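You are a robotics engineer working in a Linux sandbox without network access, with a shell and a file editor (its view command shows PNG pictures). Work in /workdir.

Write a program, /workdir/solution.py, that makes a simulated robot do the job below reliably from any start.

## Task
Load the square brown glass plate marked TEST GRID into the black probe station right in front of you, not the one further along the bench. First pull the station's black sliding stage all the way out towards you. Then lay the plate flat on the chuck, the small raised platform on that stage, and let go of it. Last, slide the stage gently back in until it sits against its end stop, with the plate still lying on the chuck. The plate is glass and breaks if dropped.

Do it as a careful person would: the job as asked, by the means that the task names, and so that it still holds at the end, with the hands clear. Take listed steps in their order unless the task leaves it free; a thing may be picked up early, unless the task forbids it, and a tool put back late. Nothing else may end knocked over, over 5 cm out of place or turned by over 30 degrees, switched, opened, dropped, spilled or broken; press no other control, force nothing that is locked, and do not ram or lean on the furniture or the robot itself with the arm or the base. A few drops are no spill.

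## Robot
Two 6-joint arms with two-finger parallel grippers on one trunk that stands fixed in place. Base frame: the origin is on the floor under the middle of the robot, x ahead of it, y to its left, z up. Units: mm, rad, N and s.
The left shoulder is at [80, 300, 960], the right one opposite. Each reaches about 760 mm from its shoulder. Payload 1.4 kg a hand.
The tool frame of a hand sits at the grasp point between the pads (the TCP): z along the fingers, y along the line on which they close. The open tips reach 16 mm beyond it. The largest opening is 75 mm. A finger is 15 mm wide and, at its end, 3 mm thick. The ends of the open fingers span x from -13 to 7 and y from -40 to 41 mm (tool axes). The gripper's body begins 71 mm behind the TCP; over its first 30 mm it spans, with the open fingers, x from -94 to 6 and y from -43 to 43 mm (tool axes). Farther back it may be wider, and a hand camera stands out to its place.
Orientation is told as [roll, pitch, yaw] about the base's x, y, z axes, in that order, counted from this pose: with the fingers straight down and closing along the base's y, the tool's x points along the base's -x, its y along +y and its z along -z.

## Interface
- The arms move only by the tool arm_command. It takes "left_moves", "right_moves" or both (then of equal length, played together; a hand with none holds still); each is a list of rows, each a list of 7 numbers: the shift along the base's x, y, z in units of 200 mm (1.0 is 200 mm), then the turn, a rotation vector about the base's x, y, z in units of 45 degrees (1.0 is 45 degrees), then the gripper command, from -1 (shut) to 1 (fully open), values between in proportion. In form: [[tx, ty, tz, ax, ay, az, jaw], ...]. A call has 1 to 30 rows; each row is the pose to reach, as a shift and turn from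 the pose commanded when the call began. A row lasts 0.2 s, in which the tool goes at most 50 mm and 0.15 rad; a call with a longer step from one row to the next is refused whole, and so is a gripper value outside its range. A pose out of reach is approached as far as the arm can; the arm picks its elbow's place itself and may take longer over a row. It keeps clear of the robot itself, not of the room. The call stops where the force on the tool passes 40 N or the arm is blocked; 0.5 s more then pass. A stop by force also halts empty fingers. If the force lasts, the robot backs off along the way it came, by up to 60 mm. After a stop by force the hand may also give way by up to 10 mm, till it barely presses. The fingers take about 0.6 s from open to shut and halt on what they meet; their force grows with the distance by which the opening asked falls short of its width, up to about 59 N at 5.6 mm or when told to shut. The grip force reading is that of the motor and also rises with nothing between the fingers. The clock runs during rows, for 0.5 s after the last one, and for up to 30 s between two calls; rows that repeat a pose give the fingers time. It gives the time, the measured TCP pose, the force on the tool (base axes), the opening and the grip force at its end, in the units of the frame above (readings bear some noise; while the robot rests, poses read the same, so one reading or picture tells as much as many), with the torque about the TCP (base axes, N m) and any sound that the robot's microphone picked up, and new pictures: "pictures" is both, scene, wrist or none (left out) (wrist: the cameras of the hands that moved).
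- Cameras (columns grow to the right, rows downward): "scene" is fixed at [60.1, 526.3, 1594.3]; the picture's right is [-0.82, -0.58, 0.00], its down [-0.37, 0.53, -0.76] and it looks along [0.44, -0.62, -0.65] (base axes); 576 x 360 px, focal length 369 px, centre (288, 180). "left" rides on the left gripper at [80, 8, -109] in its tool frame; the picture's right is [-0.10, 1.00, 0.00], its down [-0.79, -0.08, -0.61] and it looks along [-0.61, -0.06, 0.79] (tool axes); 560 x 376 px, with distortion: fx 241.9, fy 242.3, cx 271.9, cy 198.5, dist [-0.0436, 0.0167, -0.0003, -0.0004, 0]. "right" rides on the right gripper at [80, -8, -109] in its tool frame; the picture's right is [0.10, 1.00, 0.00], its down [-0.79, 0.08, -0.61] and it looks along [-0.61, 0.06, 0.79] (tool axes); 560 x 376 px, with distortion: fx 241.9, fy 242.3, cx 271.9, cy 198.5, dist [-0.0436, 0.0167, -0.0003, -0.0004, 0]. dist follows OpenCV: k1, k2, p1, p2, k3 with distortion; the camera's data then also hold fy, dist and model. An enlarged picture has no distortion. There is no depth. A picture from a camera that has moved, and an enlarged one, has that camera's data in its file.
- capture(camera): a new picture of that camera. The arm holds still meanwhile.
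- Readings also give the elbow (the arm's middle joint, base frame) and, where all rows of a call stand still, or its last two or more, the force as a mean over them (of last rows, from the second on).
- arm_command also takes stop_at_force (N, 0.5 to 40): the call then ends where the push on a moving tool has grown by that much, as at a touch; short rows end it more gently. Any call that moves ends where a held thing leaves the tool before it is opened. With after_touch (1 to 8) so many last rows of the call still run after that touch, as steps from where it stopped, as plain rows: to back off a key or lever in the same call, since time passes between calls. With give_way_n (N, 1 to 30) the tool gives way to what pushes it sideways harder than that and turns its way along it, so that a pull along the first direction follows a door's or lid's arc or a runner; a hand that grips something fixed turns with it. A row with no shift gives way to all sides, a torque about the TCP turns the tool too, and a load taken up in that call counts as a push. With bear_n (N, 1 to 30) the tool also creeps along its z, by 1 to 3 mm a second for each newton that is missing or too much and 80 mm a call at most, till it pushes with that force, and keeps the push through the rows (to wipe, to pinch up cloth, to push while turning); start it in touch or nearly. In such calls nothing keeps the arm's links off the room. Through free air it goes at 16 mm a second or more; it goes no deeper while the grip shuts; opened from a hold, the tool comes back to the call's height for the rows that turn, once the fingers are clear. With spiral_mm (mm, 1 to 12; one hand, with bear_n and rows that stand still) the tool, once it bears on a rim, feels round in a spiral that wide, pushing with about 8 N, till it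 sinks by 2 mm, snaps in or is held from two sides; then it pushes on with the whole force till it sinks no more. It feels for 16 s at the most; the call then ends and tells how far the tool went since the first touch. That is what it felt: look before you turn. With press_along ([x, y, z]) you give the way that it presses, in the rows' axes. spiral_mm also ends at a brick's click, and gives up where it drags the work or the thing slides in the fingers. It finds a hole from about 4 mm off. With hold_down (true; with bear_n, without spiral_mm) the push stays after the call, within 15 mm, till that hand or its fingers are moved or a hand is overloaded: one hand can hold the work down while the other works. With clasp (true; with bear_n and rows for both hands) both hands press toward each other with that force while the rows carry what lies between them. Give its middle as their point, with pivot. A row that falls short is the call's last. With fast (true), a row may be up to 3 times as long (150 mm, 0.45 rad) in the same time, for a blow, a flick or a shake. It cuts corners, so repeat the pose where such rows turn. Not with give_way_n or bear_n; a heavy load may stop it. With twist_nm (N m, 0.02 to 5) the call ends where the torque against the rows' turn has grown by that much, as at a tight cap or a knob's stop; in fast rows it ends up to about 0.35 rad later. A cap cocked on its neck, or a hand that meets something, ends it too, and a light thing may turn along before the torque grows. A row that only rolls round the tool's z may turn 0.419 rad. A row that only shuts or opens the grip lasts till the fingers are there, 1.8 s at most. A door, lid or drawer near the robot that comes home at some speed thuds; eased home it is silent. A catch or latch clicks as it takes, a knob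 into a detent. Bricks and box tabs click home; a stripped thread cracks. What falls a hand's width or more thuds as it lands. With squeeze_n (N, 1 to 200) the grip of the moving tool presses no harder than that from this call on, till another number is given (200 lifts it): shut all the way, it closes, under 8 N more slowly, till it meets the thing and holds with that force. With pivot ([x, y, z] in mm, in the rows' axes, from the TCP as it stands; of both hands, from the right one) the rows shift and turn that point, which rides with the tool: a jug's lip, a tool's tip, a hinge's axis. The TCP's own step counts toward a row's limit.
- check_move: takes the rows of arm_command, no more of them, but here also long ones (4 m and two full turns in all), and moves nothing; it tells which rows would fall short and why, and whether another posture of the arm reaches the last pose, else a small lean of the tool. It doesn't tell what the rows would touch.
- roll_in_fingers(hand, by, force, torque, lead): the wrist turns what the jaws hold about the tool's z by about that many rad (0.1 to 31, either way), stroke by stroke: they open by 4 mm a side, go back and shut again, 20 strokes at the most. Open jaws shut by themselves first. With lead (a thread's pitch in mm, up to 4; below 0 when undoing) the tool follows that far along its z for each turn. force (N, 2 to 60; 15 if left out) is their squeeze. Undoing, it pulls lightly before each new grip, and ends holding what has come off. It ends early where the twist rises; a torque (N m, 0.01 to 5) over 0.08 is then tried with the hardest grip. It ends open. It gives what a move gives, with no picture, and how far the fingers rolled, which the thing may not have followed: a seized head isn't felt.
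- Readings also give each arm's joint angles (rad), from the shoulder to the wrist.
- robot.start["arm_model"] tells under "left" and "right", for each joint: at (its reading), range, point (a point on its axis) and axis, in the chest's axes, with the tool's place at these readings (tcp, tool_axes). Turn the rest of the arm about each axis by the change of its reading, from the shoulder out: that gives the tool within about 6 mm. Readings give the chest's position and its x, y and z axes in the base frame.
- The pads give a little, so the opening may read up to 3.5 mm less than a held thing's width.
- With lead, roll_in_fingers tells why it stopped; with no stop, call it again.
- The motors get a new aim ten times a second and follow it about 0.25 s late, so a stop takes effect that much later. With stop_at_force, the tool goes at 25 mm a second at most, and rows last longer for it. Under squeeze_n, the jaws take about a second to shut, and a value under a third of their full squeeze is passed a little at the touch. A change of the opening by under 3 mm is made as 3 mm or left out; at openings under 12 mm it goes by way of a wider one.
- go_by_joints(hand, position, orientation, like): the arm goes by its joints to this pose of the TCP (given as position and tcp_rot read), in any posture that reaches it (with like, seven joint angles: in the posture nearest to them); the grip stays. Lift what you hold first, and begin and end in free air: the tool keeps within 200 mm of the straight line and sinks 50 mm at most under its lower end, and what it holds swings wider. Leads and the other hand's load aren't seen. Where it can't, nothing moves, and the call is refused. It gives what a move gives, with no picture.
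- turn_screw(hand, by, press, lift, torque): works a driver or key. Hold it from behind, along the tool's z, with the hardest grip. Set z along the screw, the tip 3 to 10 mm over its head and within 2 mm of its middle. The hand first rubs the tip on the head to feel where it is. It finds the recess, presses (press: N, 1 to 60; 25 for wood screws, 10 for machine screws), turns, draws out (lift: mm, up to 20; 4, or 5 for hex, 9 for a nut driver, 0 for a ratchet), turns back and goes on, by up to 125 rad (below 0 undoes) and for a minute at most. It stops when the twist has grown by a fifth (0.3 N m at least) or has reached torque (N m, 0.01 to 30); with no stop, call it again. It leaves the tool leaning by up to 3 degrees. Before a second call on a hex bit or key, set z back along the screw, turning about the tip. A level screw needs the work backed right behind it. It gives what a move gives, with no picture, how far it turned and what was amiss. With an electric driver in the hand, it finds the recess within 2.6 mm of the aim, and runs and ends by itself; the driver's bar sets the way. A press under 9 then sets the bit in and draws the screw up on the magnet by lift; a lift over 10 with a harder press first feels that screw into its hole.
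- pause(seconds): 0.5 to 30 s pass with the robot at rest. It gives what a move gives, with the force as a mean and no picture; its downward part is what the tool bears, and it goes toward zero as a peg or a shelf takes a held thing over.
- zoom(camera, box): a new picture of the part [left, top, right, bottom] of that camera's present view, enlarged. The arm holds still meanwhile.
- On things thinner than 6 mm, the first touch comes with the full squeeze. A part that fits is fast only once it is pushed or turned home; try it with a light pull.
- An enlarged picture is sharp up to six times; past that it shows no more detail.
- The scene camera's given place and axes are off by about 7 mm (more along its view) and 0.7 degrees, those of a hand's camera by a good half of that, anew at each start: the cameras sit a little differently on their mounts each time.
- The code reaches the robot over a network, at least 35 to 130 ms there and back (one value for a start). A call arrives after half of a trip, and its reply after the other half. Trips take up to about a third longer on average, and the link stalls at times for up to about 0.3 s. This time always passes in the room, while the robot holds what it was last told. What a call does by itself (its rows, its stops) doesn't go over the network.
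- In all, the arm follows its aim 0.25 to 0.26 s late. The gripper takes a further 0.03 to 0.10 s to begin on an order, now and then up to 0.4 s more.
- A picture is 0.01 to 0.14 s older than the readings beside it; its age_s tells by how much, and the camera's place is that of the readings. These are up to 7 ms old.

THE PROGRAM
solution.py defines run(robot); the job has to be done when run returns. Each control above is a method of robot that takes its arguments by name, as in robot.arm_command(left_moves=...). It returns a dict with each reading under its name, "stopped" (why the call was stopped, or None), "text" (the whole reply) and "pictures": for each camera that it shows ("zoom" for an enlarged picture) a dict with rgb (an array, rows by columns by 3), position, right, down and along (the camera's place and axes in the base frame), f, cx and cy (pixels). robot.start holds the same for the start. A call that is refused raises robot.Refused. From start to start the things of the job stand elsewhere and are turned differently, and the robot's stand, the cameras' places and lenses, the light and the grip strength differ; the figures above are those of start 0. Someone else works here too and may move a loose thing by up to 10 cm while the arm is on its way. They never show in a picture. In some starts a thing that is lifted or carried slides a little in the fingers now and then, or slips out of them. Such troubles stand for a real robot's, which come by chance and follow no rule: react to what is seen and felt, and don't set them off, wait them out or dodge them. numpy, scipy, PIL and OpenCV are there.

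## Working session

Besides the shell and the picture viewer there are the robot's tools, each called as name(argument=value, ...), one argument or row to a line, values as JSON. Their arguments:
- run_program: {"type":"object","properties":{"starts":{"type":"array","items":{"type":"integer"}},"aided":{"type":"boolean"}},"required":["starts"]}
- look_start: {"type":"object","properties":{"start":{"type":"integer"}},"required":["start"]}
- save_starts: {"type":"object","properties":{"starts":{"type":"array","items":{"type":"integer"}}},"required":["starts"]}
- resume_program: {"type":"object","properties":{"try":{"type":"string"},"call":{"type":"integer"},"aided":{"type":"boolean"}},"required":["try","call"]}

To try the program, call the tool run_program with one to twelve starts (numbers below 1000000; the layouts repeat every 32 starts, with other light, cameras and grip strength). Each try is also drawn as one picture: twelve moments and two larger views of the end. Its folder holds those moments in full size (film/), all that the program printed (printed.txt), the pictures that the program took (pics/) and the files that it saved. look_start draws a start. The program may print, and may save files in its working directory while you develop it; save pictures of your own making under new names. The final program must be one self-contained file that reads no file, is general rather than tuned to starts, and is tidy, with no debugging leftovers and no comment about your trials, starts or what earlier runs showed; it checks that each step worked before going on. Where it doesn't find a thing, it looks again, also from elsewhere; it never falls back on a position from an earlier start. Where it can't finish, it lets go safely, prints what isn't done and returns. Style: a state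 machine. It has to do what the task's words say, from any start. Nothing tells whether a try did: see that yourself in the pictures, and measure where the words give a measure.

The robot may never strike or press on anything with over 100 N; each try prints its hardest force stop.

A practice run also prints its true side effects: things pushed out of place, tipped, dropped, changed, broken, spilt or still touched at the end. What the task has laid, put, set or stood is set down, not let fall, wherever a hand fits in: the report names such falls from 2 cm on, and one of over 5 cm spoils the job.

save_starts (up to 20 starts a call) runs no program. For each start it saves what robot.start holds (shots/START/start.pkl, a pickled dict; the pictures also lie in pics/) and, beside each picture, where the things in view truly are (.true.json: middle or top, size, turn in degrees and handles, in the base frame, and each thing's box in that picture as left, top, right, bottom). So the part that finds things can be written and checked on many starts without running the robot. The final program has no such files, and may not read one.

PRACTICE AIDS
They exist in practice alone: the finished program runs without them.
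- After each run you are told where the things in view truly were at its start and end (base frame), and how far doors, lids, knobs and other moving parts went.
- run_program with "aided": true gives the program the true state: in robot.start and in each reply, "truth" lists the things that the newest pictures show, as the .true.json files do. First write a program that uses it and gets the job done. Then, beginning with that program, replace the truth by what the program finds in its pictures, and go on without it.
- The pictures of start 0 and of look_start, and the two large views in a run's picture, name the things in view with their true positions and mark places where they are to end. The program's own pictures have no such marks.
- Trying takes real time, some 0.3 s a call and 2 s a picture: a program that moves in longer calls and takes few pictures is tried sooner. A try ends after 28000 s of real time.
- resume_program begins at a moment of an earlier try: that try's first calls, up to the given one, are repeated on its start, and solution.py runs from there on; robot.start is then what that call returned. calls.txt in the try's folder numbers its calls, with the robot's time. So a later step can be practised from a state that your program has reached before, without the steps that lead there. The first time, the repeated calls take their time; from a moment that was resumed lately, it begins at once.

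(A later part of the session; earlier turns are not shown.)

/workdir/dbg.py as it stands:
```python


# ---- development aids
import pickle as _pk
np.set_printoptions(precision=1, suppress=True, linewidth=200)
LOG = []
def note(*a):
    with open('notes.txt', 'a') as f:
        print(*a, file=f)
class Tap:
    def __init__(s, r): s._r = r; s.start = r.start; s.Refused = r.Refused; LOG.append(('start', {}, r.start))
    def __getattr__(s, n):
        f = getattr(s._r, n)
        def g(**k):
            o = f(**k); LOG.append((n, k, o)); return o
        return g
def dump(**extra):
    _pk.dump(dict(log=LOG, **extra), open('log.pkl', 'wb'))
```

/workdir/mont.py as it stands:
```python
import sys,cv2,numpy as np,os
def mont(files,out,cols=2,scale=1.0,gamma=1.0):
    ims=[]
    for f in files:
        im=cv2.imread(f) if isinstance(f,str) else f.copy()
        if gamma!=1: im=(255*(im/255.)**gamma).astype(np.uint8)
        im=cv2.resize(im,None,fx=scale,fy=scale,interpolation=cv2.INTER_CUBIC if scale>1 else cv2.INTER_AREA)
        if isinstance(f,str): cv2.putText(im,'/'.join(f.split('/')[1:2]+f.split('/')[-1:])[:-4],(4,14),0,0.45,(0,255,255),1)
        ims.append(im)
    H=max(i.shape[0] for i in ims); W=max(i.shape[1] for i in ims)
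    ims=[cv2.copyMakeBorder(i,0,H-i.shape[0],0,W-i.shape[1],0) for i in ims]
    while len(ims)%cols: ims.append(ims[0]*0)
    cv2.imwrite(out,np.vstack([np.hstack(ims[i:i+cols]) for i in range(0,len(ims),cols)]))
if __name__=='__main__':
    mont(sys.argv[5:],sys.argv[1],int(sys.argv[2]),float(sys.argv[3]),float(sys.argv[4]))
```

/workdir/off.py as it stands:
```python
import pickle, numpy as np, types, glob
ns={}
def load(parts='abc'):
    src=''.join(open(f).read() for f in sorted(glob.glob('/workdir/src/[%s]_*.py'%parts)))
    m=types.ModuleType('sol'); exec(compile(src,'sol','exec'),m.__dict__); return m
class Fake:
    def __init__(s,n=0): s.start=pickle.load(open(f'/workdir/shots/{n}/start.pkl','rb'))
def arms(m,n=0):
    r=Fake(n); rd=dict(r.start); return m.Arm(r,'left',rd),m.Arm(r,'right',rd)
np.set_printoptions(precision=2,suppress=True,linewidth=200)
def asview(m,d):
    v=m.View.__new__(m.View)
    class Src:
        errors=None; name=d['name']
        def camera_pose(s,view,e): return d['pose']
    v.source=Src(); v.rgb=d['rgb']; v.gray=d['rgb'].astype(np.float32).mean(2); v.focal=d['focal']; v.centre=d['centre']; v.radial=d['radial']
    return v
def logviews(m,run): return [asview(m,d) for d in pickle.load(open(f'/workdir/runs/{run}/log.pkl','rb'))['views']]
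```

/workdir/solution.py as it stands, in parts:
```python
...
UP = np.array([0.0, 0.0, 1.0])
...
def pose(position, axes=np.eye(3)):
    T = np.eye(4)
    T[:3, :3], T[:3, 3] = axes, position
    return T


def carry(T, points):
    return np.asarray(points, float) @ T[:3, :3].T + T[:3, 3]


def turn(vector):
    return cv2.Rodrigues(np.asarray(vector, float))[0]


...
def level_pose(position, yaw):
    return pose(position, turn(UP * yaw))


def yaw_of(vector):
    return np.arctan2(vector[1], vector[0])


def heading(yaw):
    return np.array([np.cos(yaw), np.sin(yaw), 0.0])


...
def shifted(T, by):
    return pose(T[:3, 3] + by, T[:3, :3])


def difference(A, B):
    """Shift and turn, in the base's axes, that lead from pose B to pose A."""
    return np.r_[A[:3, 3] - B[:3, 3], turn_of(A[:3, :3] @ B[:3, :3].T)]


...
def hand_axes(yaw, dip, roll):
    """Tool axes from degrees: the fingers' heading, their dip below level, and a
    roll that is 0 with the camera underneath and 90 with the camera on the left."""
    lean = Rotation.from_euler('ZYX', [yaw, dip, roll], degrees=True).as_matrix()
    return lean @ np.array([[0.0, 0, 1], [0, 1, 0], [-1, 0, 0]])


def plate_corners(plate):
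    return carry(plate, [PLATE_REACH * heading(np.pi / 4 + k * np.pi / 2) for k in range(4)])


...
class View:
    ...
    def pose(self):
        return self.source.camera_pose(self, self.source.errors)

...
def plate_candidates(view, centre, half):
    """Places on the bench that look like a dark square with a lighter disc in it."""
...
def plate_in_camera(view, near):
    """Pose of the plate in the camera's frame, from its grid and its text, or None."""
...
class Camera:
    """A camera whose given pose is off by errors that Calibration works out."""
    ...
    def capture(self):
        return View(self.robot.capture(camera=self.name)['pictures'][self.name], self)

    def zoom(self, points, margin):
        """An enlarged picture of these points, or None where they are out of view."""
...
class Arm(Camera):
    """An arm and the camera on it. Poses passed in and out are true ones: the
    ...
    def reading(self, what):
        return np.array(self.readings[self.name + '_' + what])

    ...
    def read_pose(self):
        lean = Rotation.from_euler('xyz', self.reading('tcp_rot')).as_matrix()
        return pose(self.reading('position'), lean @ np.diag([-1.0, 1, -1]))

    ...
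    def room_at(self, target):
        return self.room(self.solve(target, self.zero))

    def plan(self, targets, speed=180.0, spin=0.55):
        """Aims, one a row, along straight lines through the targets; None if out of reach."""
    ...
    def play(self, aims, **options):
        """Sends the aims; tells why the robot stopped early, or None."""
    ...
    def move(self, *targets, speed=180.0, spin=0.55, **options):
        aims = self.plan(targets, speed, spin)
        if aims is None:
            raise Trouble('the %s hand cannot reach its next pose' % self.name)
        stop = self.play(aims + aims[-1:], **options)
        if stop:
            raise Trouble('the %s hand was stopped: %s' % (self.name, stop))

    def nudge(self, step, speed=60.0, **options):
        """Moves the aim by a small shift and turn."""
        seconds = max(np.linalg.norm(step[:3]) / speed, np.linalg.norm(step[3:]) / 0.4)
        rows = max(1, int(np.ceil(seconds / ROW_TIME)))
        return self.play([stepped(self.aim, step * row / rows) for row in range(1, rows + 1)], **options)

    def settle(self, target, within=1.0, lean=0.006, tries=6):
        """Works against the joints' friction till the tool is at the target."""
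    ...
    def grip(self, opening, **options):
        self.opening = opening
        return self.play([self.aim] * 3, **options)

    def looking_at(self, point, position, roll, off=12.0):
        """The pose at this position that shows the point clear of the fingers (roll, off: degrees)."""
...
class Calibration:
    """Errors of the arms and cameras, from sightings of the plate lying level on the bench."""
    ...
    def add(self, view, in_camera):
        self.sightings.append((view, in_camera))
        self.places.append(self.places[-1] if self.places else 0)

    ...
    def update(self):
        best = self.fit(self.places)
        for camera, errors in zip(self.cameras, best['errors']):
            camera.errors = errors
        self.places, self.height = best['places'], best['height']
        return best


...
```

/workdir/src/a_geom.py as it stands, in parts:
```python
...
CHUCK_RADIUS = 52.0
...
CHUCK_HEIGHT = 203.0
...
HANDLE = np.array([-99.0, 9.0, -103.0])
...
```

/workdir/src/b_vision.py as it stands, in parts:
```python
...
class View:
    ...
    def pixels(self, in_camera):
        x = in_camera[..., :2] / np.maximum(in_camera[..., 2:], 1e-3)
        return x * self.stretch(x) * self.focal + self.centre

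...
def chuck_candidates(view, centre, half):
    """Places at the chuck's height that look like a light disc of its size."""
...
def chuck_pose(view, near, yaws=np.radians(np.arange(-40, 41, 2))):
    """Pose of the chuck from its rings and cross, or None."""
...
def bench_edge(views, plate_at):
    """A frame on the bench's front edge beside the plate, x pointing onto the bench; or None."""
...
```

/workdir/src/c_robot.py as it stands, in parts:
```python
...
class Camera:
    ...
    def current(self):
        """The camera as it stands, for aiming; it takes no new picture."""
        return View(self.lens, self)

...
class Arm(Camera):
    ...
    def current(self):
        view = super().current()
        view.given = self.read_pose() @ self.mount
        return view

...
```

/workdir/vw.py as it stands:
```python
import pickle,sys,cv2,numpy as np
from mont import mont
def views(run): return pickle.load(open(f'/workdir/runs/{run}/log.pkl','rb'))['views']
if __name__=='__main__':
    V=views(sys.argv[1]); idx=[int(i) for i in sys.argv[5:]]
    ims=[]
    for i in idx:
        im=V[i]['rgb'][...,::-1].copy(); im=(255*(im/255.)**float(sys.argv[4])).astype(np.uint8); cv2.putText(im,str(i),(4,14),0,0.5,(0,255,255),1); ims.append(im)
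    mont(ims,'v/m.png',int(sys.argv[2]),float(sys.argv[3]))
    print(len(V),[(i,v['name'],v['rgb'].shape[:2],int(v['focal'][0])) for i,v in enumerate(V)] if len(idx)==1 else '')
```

```bash
cd /workdir; cat > e4.py <<'EOF'
def look(cam, near, cal, margin=25):
    v = cam.zoom(plate_corners(pose(near)), margin)
    s = plate_in_camera(v, near) if v else None
    if s is None: note(cam.name, 'not seen'); return None
    if cal: cal.add(v, s); b = cal.update()
    P = v.pose @ s
    note(cam.name, 'plate', P[:3, 3], np.degrees(yaw_of(P[:3, 0])).round(1), 'cost %.1f worst %.1f' % (b['cost'], b['worst']) if cal else '')
    return level_pose(P[:3, 3], yaw_of(P[:3, 0]))
def goto(A, point, pos, roll, off=12.):
    t = A.looking_at(point, np.array(pos, float), roll, off)
    if A.plan([t]) is None: note('unreachable', A.name, pos, roll); return False
    A.move(t); return True
VIEWS = []
def keep(v):
    if v is not None: VIEWS.append(v)
    return v
def st(A, tag):
    d = difference(A.aim, A.read_pose()); note(tag, A.pose[:3, 3], 'lag', d[:3], np.degrees(d[3:]), 'F', A.reading('ft_force'), 'gap', A.reading('finger_gap'), A.reading('finger_force'))
def see_chuck(A, near):
    v = keep(A.zoom(near + [CHUCK_RADIUS * heading(a) for a in np.arange(8) * np.pi / 4], 15))
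    T = chuck_pose(v, near); note(A.name, 'chuck', None if T is None else (T[:3, 3], np.degrees(yaw_of(T[:3, 0])).round(1)), chuck_pose.info[:3]); return T
def run(robot):
    robot = Tap(robot)
    try:
        rd = dict(robot.start); L = Arm(robot, 'left', rd); R = Arm(robot, 'right', rd); S = Camera(robot, 'scene', [6] * 3 + [.01] * 3)
        cal = Calibration([L, R, S])
        R.move(pose([340, -300, 990], hand_axes(0, 80, 0)), pose([400, -300, 1090], hand_axes(0, 56, 0)))
        w = keep(R.capture()); ws = [w]
        c = plate_candidates(w, [580, -280, 902], (150, 260))
        P = look(R, c[0], cal); T = P[:3, 3]
        for pos, roll in [([400,-330,1070],70), ([400,-400,1040],20), ([370,-280,1010],-20), ([400,-200,1040],-70)]:
            if goto(R, T, pos, roll): look(R, T, cal)
        R.move(pose([330, -520, 1080], hand_axes(-20, 55, 0)))
        look(S, T, cal)
        L.move(pose([330, 280, 1000], hand_axes(0, 70, 0)), pose([380, 50, 1080], hand_axes(-30, 40, 0)))
        for pos, roll in [([380,-30,1080],-45), ([370,-60,1070],10), ([400,-40,1040],80), ([330,-130,1020],90)]:
            if goto(L, T, pos, roll): P = look(L, T, cal)
        E = bench_edge(ws, P[:3, 3] - 2 * UP); note('edge', E[:3, 3])
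        c0 = np.array([785, 40, cal.height + CHUCK_HEIGHT])
        goto(L, c0, [420, 30, 1220], 90, 16)
        C = see_chuck(L, chuck_candidates(keep(L.capture()), c0, (150, 200))[0])
        H = carry(C, HANDLE)
        for a in range(32, 15, -1):
            ax = turn([0, np.radians(a), 0]) @ hand_axes(-8, 0, 90)
            if L.room_at(pose(H + 3 * ax[:, 2], ax)) > 0.05: break
        G = pose(H - 4 * ax[:, 2], ax); note('alpha', a)
        L.opening = 45
        L.move(shifted(G, -(G[0, 3] - 420) / ax[0, 2] * ax[:, 2] * np.array([1, 1, .7])))
        R.move(pose([350, -300, 1100], hand_axes(10, 40, 0)))
        for pos, roll in [([330,-150,1000],-90), ([330,-100,1220],-90), ([400,-180,1100],-90)]:
            if goto(R, carry(L.pose, [0, 0, -70]), pos, roll, 16):
                v = keep(R.zoom(carry(L.pose, [[110, 40, -200], [-100, -40, 20], [110, -40, 20], [-100, 40, -200]]), 20)); HANDS.append((len(VIEWS) - 1, L.pose))
        goto(R, H + [-60, 40, 0], [420, -120, 1100], -90, 16)
        L.move(shifted(G, -50 * ax[:, 2]), speed=120); L.settle(shifted(G, -50 * ax[:, 2])); st(L, 'pre'); keep(L.capture())
        L.nudge(np.r_[50 * ax[:, 2], 0, 0, 0]); st(L, 'in'); L.settle(G); st(L, 'settled'); keep(L.capture())
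        L.grip(0); st(L, 'shut'); keep(L.capture())
        box = lambda c, h: np.array([c + h * np.array([i, j, k]) for i in (-1, 1) for j in (-1, 1) for k in (-1, 1)])
        keep(R.zoom(box(H + [-60, 40, 0], 70), 0)); keep(S.zoom(box(H + [-60, 40, 0], 90), 0))
        R.move(pose([350, -300, 1100], hand_axes(10, 40, 0)))
        for s in [4] * 5 + [40] * 4 + [4] * 9:
            r = L.nudge(np.r_[-s * C[:3, 0], 0, 0, 0], speed=60 if s > 5 else 20); st(L, 'pull %d %s' % (s, r))
            if r or L.reading('ft_force')[0] > 30: break
        L.nudge(np.r_[C[:3, 0] * (difference(L.read_pose(), L.aim)[:3] @ C[:3, 0]), 0, 0, 0]); st(L, 'relaxed')
        L.grip(45); st(L, 'open')
        L.move(shifted(L.pose, -70 * ax[:, 2]))
        c1 = C[:3, 3] - 190 * C[:3, 0]
        goto(L, c1, [400, 30, 1200], 90, 16); see_chuck(L, c1)
        L.move(pose([330, 250, 1100], hand_axes(0, 30, 90)))
        goto(R, c1, [420, -130, 1210], -90, 16); see_chuck(R, c1)
        # drag
        goto(R, T, [400, -300, 1090], 0); P = look(R, T, None)
        for dx, dyaw in ((-10, -20), (0, 20)):
            ax = hand_axes(-dyaw / 2, 52, 0)
            tip = np.array([7, 0, 16.])
            D = pose(P[:3, 3] + [10, 0, 0] - ax @ tip, ax)
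            R.opening = 60
            R.move(shifted(D, 60 * UP), shifted(D, 12 * UP)); R.settle(shifted(D, 12 * UP)); st(R, 'over')
            for k in range(7):
                R.nudge(np.r_[-3 * UP, 0, 0, 0], speed=20); st(R, 'down')
            keep(R.capture())
            A0 = R.aim; c = P[:3, 3]
            M = lambda f: pose(c + f * np.array([dx, 50 * np.sign(dyaw), 0]), turn(UP * np.radians(dyaw) * f)) @ pose(-c)
            R.play([M(f) @ A0 for f in np.linspace(0, 1, 8)[1:]]); st(R, 'dragged'); keep(R.capture())
            note('moved', difference(R.pose, D)[:3], np.degrees(difference(R.pose, D)[3:]))
            R.nudge(np.r_[50 * UP, 0, 0, 0])
            goto(R, c, [400, -300, 1090], 0); P = look(R, c + [dx, 50 * np.sign(dyaw), 0], None)
    finally:
        dump(views=[dict(rgb=v.rgb, pose=v.pose, focal=v.focal, centre=v.centre, radial=v.radial, name=v.source.name) for v in VIEWS], hands=HANDS)
HANDS = []
EOF
cat src/[abc]_*.py dbg.py e4.py > solution.py
```

```text
(no output)
```

run_program(
  starts=[13],
)

```text
start 13: the program ran to its end; ended at 136 s after 112 calls; force stops 0; side effects: none; picture: runs/009_start13/film.png
truly, at the start (base frame, mm): probe station 2 stage middle [759.0, 40.0, 1009.0], slid to 0.0 (shut 0.0, open 190.0); photomask middle [582.0, -233.0, 901.0], turned 180.0 degrees; probe station 2 chuck top [760.0, 40.0, 1105.0], turned -90.0 degrees; breakdown tester lead middle [511.0, 217.0, 918.0]; ohmmeter lead middle [532.0, 249.0, 974.0]; breakdown tester range knob middle [563.0, 350.0, 947.0], turned to 0.0 degrees (shut 0.0, open 180.0); breakdown tester run button middle [570.0, 398.0, 952.0], slid to -0.0 (shut 0.0, open 4.0); probe station 2 vacuum switch middle [557.0, 165.0,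 977.0], turned to -0.0 degrees (shut 0.0, open 50.0); ohmmeter range knob middle [568.0, 350.0, 1047.0], turned to 0.0 degrees (shut 0.0, open 180.0); ohmmeter run button middle [575.0, 398.0, 1052.0], slid to -0.0 (shut 0.0, open 4.0); probe station 2 ring light switch middle [557.0, -87.0, 977.0], turned to -0.0 degrees (shut 0.0, open 50.0); breakdown tester middle [710.0, 410.0, 950.0], turned -90.0 degrees; ohmmeter middle [715.0, 410.0, 1050.0], turned -90.0 degrees; lab stool middle [570.0, -130.0, 333.0], turned -110.0 degrees
truly, at the end (base frame, mm): probe station 2 stage middle [569.0, 40.0, 1009.0], slid to 190.0 (shut 0.0, open 190.0); photomask middle [580.0, -229.0, 901.0], turned -175.0 degrees; probe station 2 chuck top [570.0, 40.0, 1105.0], turned -90.0 degrees; ohmmeter lead middle [528.0, 248.0, 979.0]; breakdown tester lead middle [511.0, 217.0, 918.0]; ohmmeter range knob middle [568.0, 350.0, 1047.0], turned to 0.0 degrees (shut 0.0, open 180.0); probe station 2 vacuum switch middle [557.0, 165.0, 977.0], turned to -0.0 degrees (shut 0.0, open 50.0); probe station 2 ring light switch middle [557.0, -87.0, 977.0], turned to -0.0 degrees (shut 0.0, open 50.0); ohmmeter run button middle [575.0, 398.0, 1052.0], slid to -0.0 (shut 0.0, open 4.0); breakdown tester range knob middle [563.0, 350.0, 947.0], turned to 0.0 degrees (shut 0.0, open 180.0); breakdown tester run button middle [570.0, 398.0, 952.0], slid to -0.0 (shut 0.0, open 4.0); computer monitor middle [770.0, -465.0, 1133.0], turned -90.0 degrees; ohmmeter middle [715.0, 410.0, 1050.0], turned -90.0 degrees; breakdown tester middle [710.0, 410.0, 950.0], turned -90.0 degrees
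truly, parts that move: probe station 2 stage slides from 0 (shut) to 190 (open) mm: 0 at the start, 0 to 190 on the way, 190 at the end; breakdown tester range knob turns from 0 (shut) to 180 (open) degrees: 0 at the start, 0 to 0 on the way, 0 at the end; breakdown tester run button slides from 0 (shut) to 4 (open) mm: -0 at the start, -0 to -0 on the way, -0 at the end; probe station 2 vacuum switch turns from 0 (shut) to 50 (open) degrees: -0 at the start, -0 to -0 on the way, -0 at the end; ohmmeter range knob turns from 0 (shut) to 180 (open) degrees: 0 at the start, 0 to 0 on the way, 0 at the end; ohmmeter run button slides from 0 (shut) to 4 (open) mm: -0 at the start, -0 to -0 on the way, -0 at the end; probe station 2 ring light switch turns from 0 (shut) to 50 (open) degrees: -0 at the start, -0 to -0 on the way, -0 at the end; probe station 2 probe lift lever turns from 0 (shut) to 36 (open) degrees: 36 at the start, 36 to 36 on the way, 36 at the end
```

```bash
cd /workdir; cat runs/009_start13/notes.txt | sed 's/np.float[0-9]*//g'; python3 vw.py 009_start13 3 1 0.6 3 4 5 6 7 8 9 10 13 14 15 16
```

```text
right plate [ 578.6 -226.7  900.5] -178.6 cost 0.8 worst 0.7
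right plate [ 577.9 -233.6  901.5] 179.1 cost 3.8 worst 1.1
right plate [ 578.5 -234.1  900.8] 178.9 cost 6.3 worst 1.0
right plate [ 575.8 -232.5  901.5] 179.4 cost 16.3 worst 2.1
right plate [ 576.1 -235.1  901.9] 179.2 cost 33.1 worst 2.6
scene plate [ 574.9 -232.6  903.5] 179.4 cost 36.2 worst 2.6
left plate [ 575.3 -232.9  903.4] 179.3 cost 41.5 worst 2.7
left plate [ 575.4 -232.8  902.6] 179.2 cost 45.0 worst 2.7
left plate [ 576.7 -234.2  903.4] 179.0 cost 59.8 worst 2.8
left plate [ 575.4 -234.4  904.6] 179.0 cost 66.3 worst 2.9
edge [ 441.4 -234.4  902.6]
left chuck (array([ 756.1,   47.1, 1104.6]), (-0.4)) ((0.9970326409495549), (0.11411224), (0.0021668668))
alpha 32
unreachable right [330, -150, 1000] -90
unreachable right [330, -100, 1220] -90
unreachable right [400, -180, 1100] -90
pre [ 612.2   64.  1028.7] lag [ 1.4 -1.1  2.8] [-0.5 -0.4 -0. ] F [-0.5  0.2 -2. ] gap 45.1 0.0
in [ 653.7   54.1 1010.2] lag [ 1.7  1.  -5.1] [ 0.5  0.4 -0.2] F [-10.4   6.2  -2.3] gap 45.1 0.1
settled [ 654.    56.8 1003.8] lag [ 1.5  1.6 -9.3] [ 0.5  0.9 -0.1] F [ 0.1 -0.8  2.2] gap 45.1 0.1
shut [ 654.7   56.9 1004.2] lag [ 0.8  1.5 -9.7] [ 0.6  1.2 -0.1] F [-5.2  2.9 -0.1] gap 9.9 52.9
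pull 4 None [ 654.    55.4 1004.9] lag [ -2.6   3.  -10.5] [ 0.8  1.4 -0.1] F [ 9.1 -5.2  4.1] gap 9.9 53.3
pull 4 None [ 653.6   54.5 1005. ] lag [ -6.1   4.  -10.7] [1.3 2.4 0. ] F [ 7.8 -5.   2. ] gap 9.9 53.3
pull 4 None [ 651.5   54.4 1005. ] lag [ -8.    4.3 -10.7] [1.3 2.6 0.1] F [ 8.3 -4.4  1.7] gap 9.9 52.8
pull 4 None [ 648.    54.2 1005. ] lag [ -8.5   4.6 -10.7] [1.4 2.6 0.4] F [ 9.3 -4.5  1.7] gap 9.9 53.1
pull 4 None [ 644.9   54.5 1005.5] lag [ -9.3   4.3 -11.1] [1.4 2.8 0.4] F [13.3 -7.7  2.1] gap 9.9 52.9
pull 40 None [ 605.3   54.4 1004.7] lag [ -9.6   5.6 -10.3] [1.6 2.6 0.6] F [ 9.5 -4.1  1.4] gap 9.7 52.7
pull 40 None [ 566.    54.8 1004.1] lag [-10.1   6.5  -9.6] [1.7 2.5 0.8] F [ 5.5 -1.7  0.2] gap 9.7 52.6
pull 40 None [ 525.3   55.2 1004.5] lag [-9.1  7.4 -9.6] [1.9 2.2 0.9] F [ 8.2 -4.1  1.1] gap 9.7 52.8
pull 40 None [ 486.1   55.7 1004.2] lag [-9.5  8.1 -9. ] [1.9 1.9 0.9] F [ 7.3 -4.2  1.5] gap 9.7 53.2
pull 4 None [ 481.6   55.6 1004.2] lag [-9.   8.4 -8.9] [1.9 1.8 0.9] F [ 5.6 -3.9  0.3] gap 9.7 52.9
pull 4 None [ 478.2   55.6 1004.4] lag [-9.6  8.5 -9.1] [2.  1.8 0.9] F [ 7.8 -5.2 -0.1] gap 9.7 53.6
pull 4 None [ 473.7   55.6 1004.2] lag [-9.   8.6 -8.8] [1.9 1.7 0.9] F [ 5.7 -3.2  0.3] gap 9.7 52.7
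pull 4 None [ 470.6   55.6 1004.3] lag [-9.8  8.7 -8.8] [2.  1.7 0.9] F [ 7.7 -6.1  0.8] gap 9.7 52.4
pull 4 None [ 465.6   55.8 1004.3] lag [-8.8  8.8 -8.8] [2.  1.7 1. ] F [ 7.9 -5.2  2.1] gap 9.7 52.6
pull 4 None [ 463.4   55.6 1004.4] lag [-10.6   8.9  -8.9] [2.2 1.8 1. ] F [11.6 -7.9  0.9] gap 9.7 53.1
pull 4 None [ 463.2   55.3 1004.3] lag [-14.4   9.2  -8.8] [2.5 2.4 1. ] F [11.6 -6.   0.5] gap 9.9 52.9
pull 4 None [ 462.7   55.2 1004.7] lag [-17.8   9.5  -9.3] [2.6 2.5 1.1] F [15.7 -7.3  0.7] gap 9.9 52.7
pull 4 None [ 462.1   55.  1005. ] lag [-21.3   9.7  -9.7] [2.9 2.9 1.3] F [19.7 -8.  -1.1] gap 9.9 53.0
relaxed [ 464.9   57.6 1003.7] lag [-2.7  6.9 -8.2] [1.9 1.5 1. ] F [-2.9  3.7 -0.6] gap 9.9 53.3
open [462.6  60.3 999.7] lag [-0.3  4.2 -4. ] [0.7 0.2 0.9] F [-1.8  3.  -0.8] gap 44.6 0.1
left chuck (array([ 564.4,   44.4, 1105.8]), (-0.9)) ((1.0), (0.117577426), (0.0021474967))
right chuck (array([ 568.2,   48.6, 1105.8]), (0.3)) ((0.5207715133531158), (0.031051913), (0.0031084865))
right plate [ 575.7 -235.5  904.1] 179.0 
over [ 579.9 -236.5  931.2] lag [ 3.4 -0.3 11.8] [ 0.3 -1.4  0.2] F [ 1.   0.1 -2.1] gap 60.0 0.0
down [ 581.1 -236.1  931.5] lag [ 2.3 -0.7  8.5] [ 0.2 -1.2  0.2] F [ 0.5  0.5 -0.6] gap 60.0 0.0
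down [ 583.1 -236.8  932.3] lag [0.3 0.  4.6] [ 0.2 -0.6  0.3] F [10.1  1.5  2.2] gap 60.0 0.1
down [ 582.4 -236.7  928.9] lag [ 1.  -0.1  5. ] [ 0.2 -0.7  0.3] F [5.5 0.9 1.4] gap 60.0 0.1
down [ 583.  -236.6  927.7] lag [ 0.5 -0.2  3.2] [ 0.1 -0.5  0.3] F [ 4.4 -0.3  1.9] gap 60.0 0.0
down [ 583.7 -236.7  926. ] lag [-0.2 -0.1  1.8] [ 0.1 -0.3  0.3] F [ 0.3 -0.7  1.5] gap 60.0 0.0
down [ 583.2 -236.2  923.8] lag [ 0.3 -0.6  1. ] [ 0.1 -0.3  0.2] F [3.5 1.5 1. ] gap 60.0 0.0
down [ 584.9 -235.6  923.4] lag [-1.4 -1.2 -1.6] [-0.   0.2  0.1] F [ 5.3 -0.2  1.5] gap 60.0 0.0
dragged [ 579.2 -286.5  923.4] lag [-6.  -5.2 -1.4] [-0.4  0.8 -0.8] F [8.2 0.7 1.9] gap 60.0 0.1
moved [ -2.2 -50.2   2.3] [ -0.1  -2.2 -19.1]
right plate [ 572.8 -267.2  904.4] 172.7 
over [ 579.  -266.1  932.6] lag [ 1.5 -0.8  9.9] [ 0.2 -1.2 -0.2] F [-7.  -0.2 -3.2] gap 60.0 0.0
down [ 579.1 -266.4  932.6] lag [ 1.4 -0.5  6.9] [ 0.2 -1.  -0.2] F [-0.5 -0.9 -0.4] gap 60.0 0.1
down [ 580.5 -266.8  933.4] lag [-0.  -0.1  3. ] [ 0.1 -0.7 -0.1] F [ 4.2 -0.1  1.7] gap 60.0 0.1
down [ 581.4 -267.1  931.7] lag [-0.8  0.2  1.7] [ 0.  -0.3 -0.1] F [8.8 1.2 1.9] gap 60.0 0.1
down [ 581.1 -266.9  929.6] lag [-0.5  0.1  0.8] [ 0.  -0.3 -0.1] F [ 3.4 -0.1  0.8] gap 60.0 0.0
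down [ 581.1 -266.7  927.4] lag [-0.5 -0.2  0. ] [ 0.1 -0.3 -0.1] F [3.6 0.5 1.7] gap 60.0 0.0
down [ 581.  -267.1  925.2] lag [-0.4  0.2 -0.8] [ 0.1 -0.2 -0.1] F [2.1 0.4 2.1] gap 60.0 0.0
down [ 582.  -266.2  924. ] lag [-1.3 -0.7 -2.7] [ 0.   0.  -0.2] F [1.6 0.4 1.7] gap 60.0 0.0
dragged [ 580.1 -215.9  922.6] lag [-1.4  3.7 -1.7] [0.3 0.7 0.9] F [-9.8 -2.1 -1.5] gap 60.0 0.2
moved [ 1.6 50.5  1.3] [ 0.4 -1.4 18.9]
right plate [ 573.4 -232.1  904.5] -175.9 Traceback (most recent call last):
  File "/workdir/vw.py", line 8, in <module>
    im=V[i]['rgb'][...,::-1].copy(); im=(255*(im/255.)**float(sys.argv[4])).astype(np.uint8); cv2.putText(im,str(i),(4,14),0,0.5,(0,255,255),1); ims.append(im)
       ~^^^
IndexError: list index out of range
```

View /workdir/v/m.png

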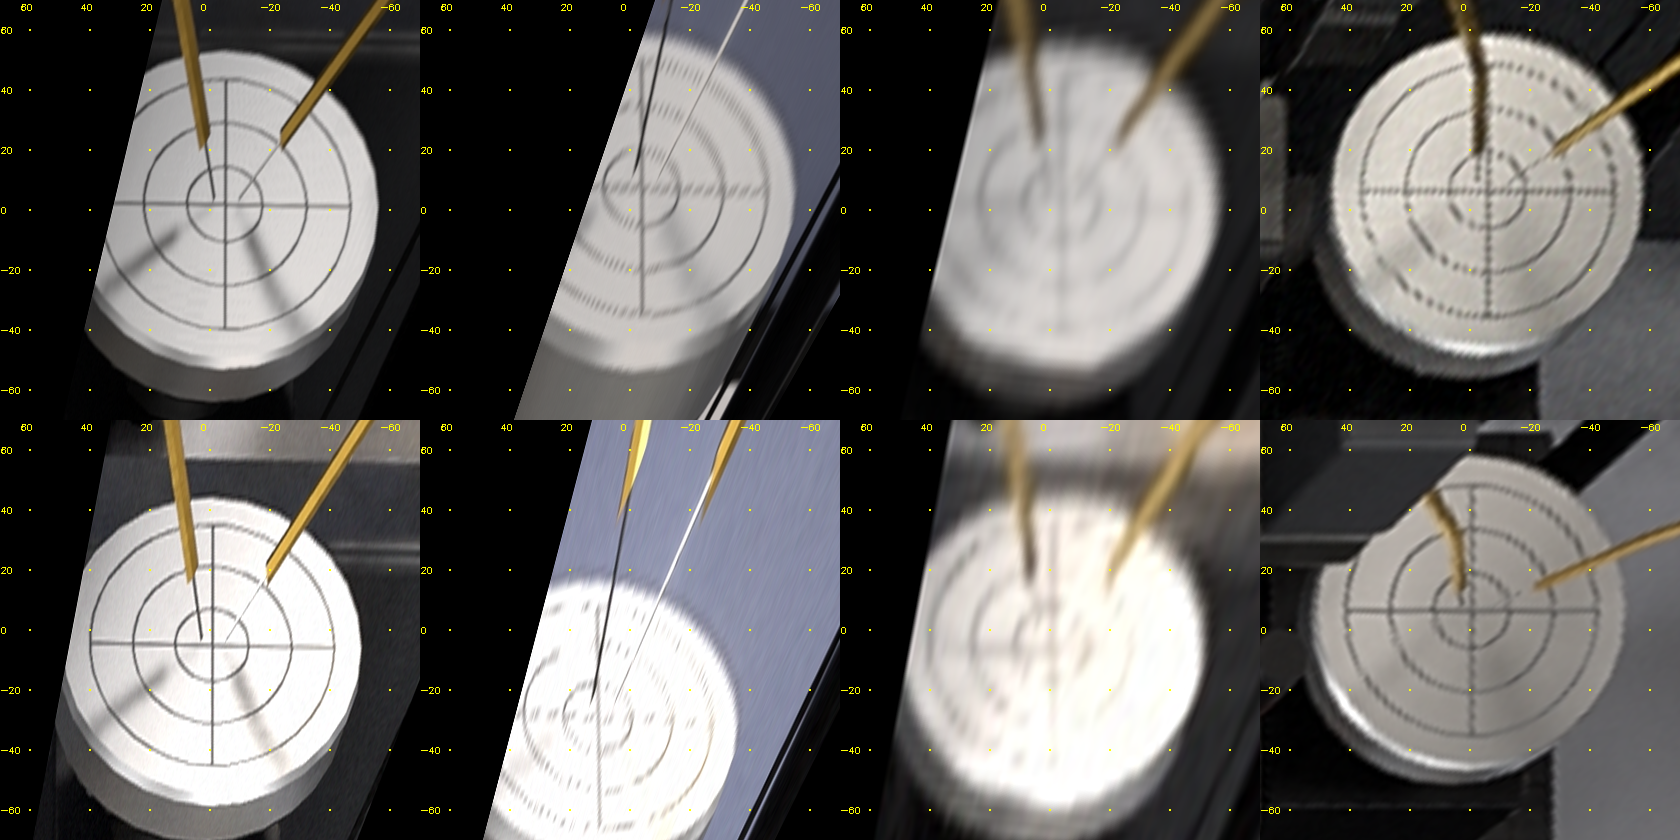

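```bash
cd /workdir; python3 vw.py 009_start13 3 1 0.6 3 4 5 6 7 8 9 10 11 12 13
```

```text
14 
```

View /workdir/v/m.png

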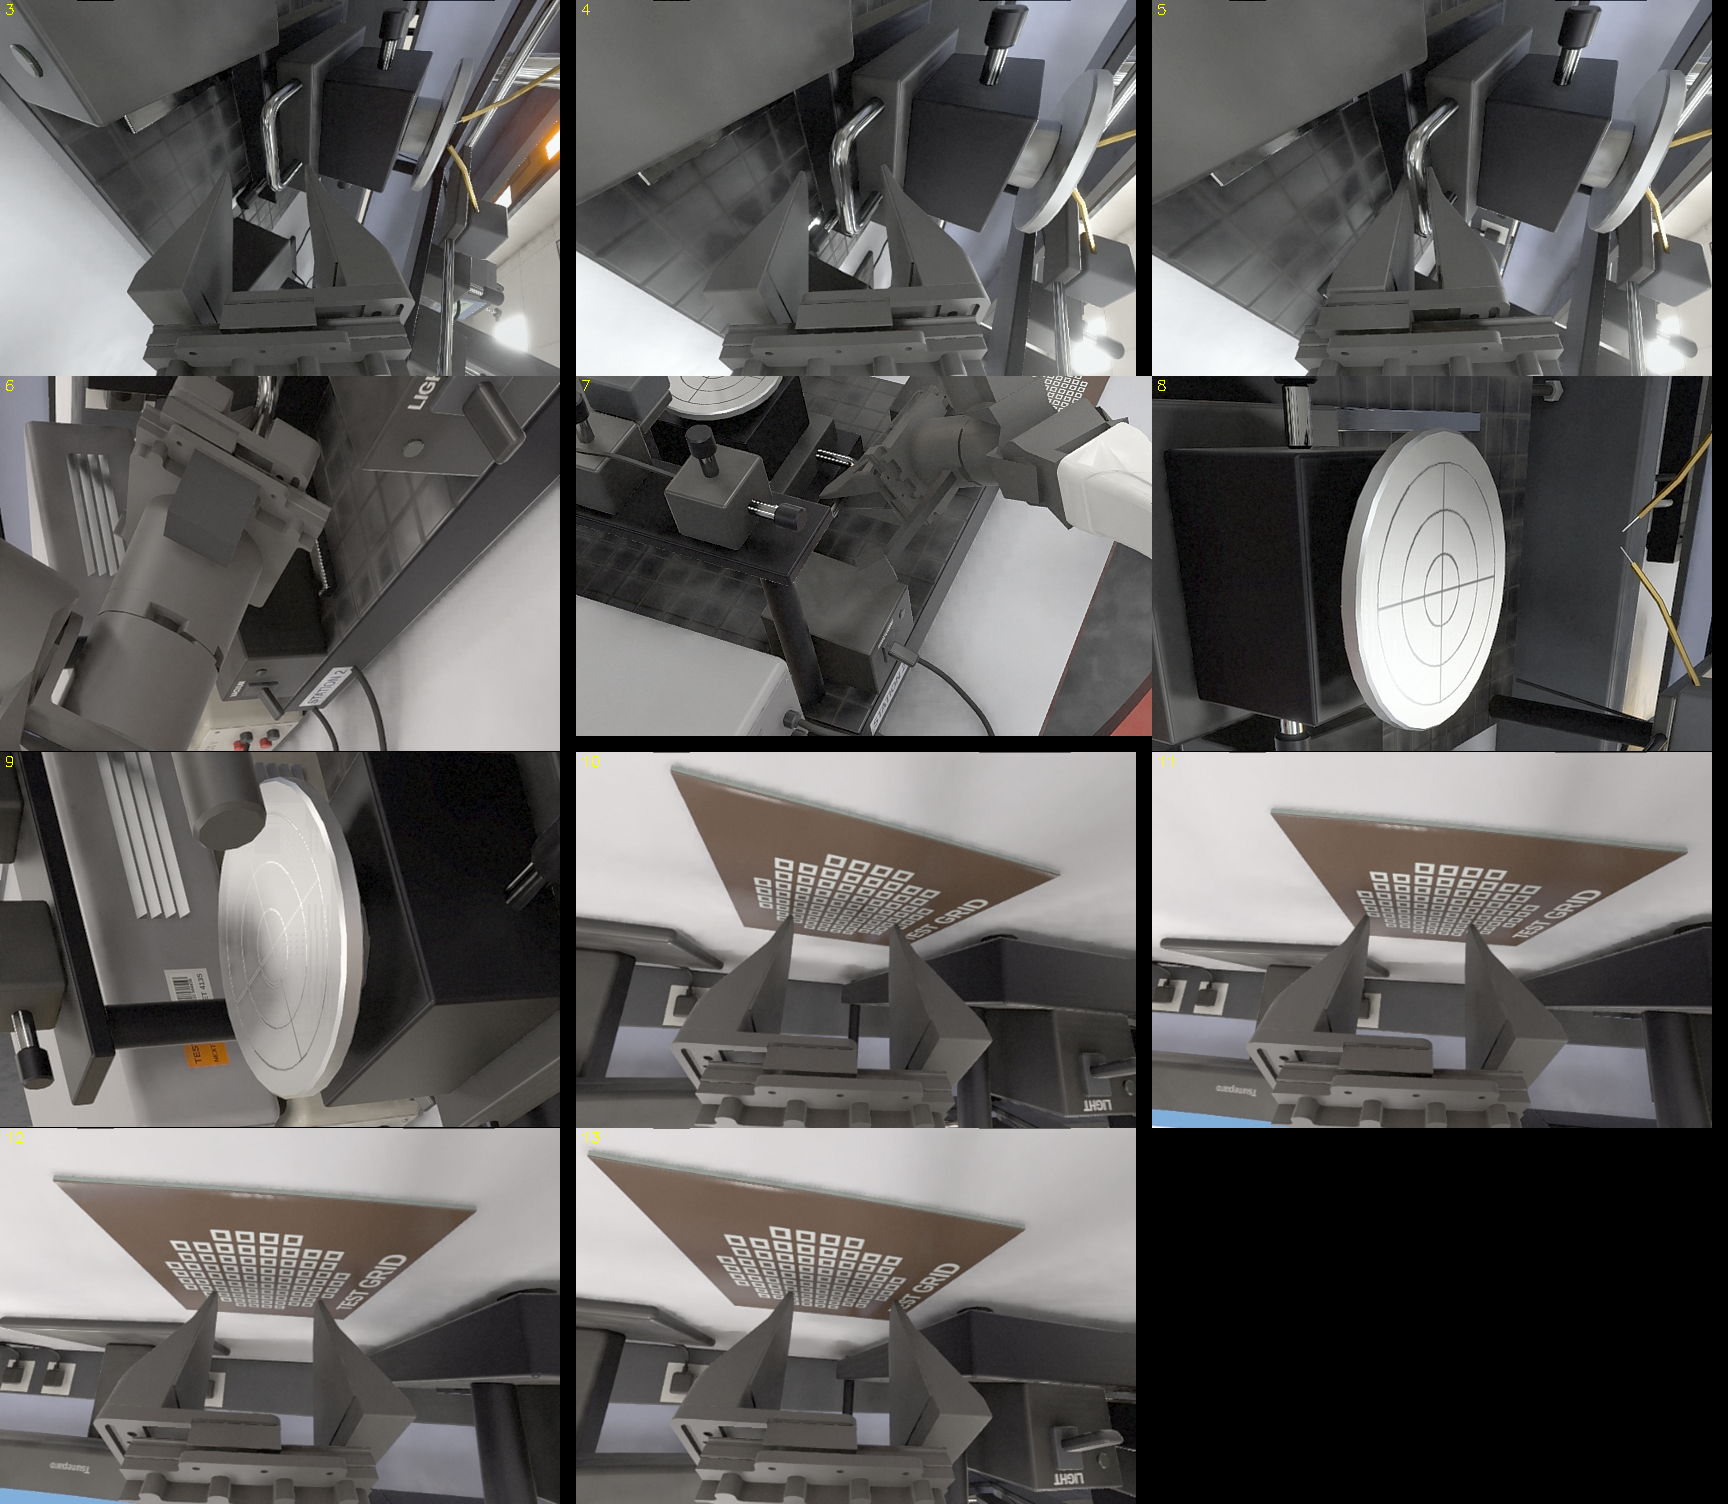

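```bash
cd /workdir; cat > t14.py <<'EOF'
from off import *
import itertools
m=load(); L,R=arms(m)
print(np.degrees(R.limits).T)
def test(A,pos,roll,below,off,pts):
    out=[]
    for c in pts:
        c=np.array(c,float); pos=np.array(pos,float)
        t=A.looking_at(c+m.UP*below,pos,roll,off); cam=t@A.mount
        v=A.current(); px=v.pixels(m.carry(np.linalg.inv(cam),c+[60*m.heading(a) for a in np.arange(8)*np.pi/4]))
        d=cam[:3,3]-c
        out.append((A.room_at(t),np.degrees(np.arcsin(d[2]/np.linalg.norm(d))),px[:,0].min(),px[:,0].max(),px[:,1].min(),px[:,1].max(),np.linalg.norm(d)))
    o=np.array(out); return o[:,0].min(),o[:,1].min(),o[:,2].min(),o[:,3].max(),o[:,4].min(),o[:,5].max(),o[:,6].max()
out=[(570,-10,1105),(570,90,1105),(620,-10,1105),(620,90,1105)]
res=[]
for x,y,z,roll,below in itertools.product((400,450),(-160,-100),(1240,1280,1320,1360),(-90,-110,90),(0,80,160)):
    r=test(R,(x,y,z),roll,below,16,out)
    if r[0]>0.12 and r[2]>10 and r[3]<550: res.append((r[1],x,y,z,roll,below,np.array(r)))
for r in sorted(res,key=lambda r:-r[0])[:12]: print('R',r[1:])
for name,pts in (('Lout',out),('Lin',[(x+190,y,z) for x,y,z in out])):
  res=[]
  for x,y,z,roll,below in itertools.product((400,440),(-20,30),(1240,1280,1320,1360),(90,110),(0,80,160)):
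    r=test(L,(x,y,z),roll,below,16,pts)
    if r[0]>0.12 and r[2]>10 and r[3]<550: res.append((r[1],x,y,z,roll,below,np.array(r)))
  for r in sorted(res,key=lambda r:-r[0])[:10]: print(name,r[1:])
EOF
python3 t14.py
```

```text
[[-148.  -88.    2.  -88.    2. -118.]
 [ 173.  118.  175.   88.  178.  118.]]
R (450, -100, 1320, -90, 160, array([  0.32,  33.7 , 340.03, 413.5 ,  47.73, 144.48, 449.36]))
R (450, -100, 1280, -90, 80, array([  0.24,  31.28, 286.32, 351.1 ,  43.92, 140.99, 431.41]))
R (450, -100, 1320, 90, 160, array([  0.55,  30.98,  96.41, 182.57,  18.54, 127.24, 441.43]))
R (400, -100, 1320, -90, 160, array([  0.45,  30.93, 336.72, 402.31,  56.6 , 144.48, 479.11]))
R (450, -160, 1320, -90, 160, array([  0.21,  30.13, 334.92, 402.34,  56.88, 143.2 , 489.01]))
R (400, -100, 1320, 90, 160, array([  0.51,  28.46, 114.87, 186.79,  31.32, 127.24, 471.9 ]))
R (400, -100, 1280, -90, 80, array([  0.44,  28.37, 290.74, 343.48,  52.52, 140.99, 462.23]))
R (450, -100, 1280, 90, 80, array([  0.37,  28.37, 175.08, 238.5 ,  31.78, 131.58, 427.52]))
R (400, -160, 1320, -90, 160, array([  0.35,  28.18, 332.36, 389.36,  60.68, 141.53, 515.58]))
R (400, -100, 1280, -110, 160, array([  0.13,  27.45, 325.96, 399.79, 107.26, 185.14, 463.8 ]))
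R (450, -100, 1280, -90, 160, array([  0.42,  27.06, 349.38, 441.18,  51.55, 157.93, 423.83]))
R (400, -160, 1320, 90, 160, array([  0.37,  25.94, 130.33, 191.92,  36.37, 124.9 , 509.09]))
Lin (440, 30, 1280, 110, 160, array([  0.15,  22.94, 180.44, 224.56, 108.05, 167.33, 539.91]))
Lin (400, 30, 1280, 110, 160, array([  0.12,  21.29, 188.23, 227.68, 107.84, 162.51, 576.64]))
Lin (440, 30, 1280, 90, 160, array([  0.23,  20.8 , 172.89, 209.01,  72.88, 142.41, 533.68]))
Lin (440, 30, 1240, 110, 80, array([  0.25,  20.24, 219.87, 256.8 ,  86.59, 148.75, 525.57]))
Lin (400, 30, 1280, 90, 160, array([  0.15,  19.32, 182.26, 213.25,  75.28, 139.57, 570.94]))
Lin (400, 30, 1240, 110, 80, array([  0.17,  18.62, 224.7 , 257.84,  88.16, 145.63, 563.16]))
Lin (440, 30, 1240, 90, 80, array([  0.28,  17.96, 221.46, 247.1 ,  67.12, 137.17, 522.39]))
Lin (400, 30, 1240, 90, 80, array([  0.2 ,  16.53, 226.7 , 248.58,  70.02, 134.85, 560.26]))
Lin (440, 30, 1240, 90, 160, array([  0.22,  15.4 , 171.97, 205.81,  75.42, 146.89, 518.42]))
Lin (400, 30, 1240, 90, 160, array([  0.15,  14.36, 181.77, 210.66,  77.42, 143.18, 557.01]))
```

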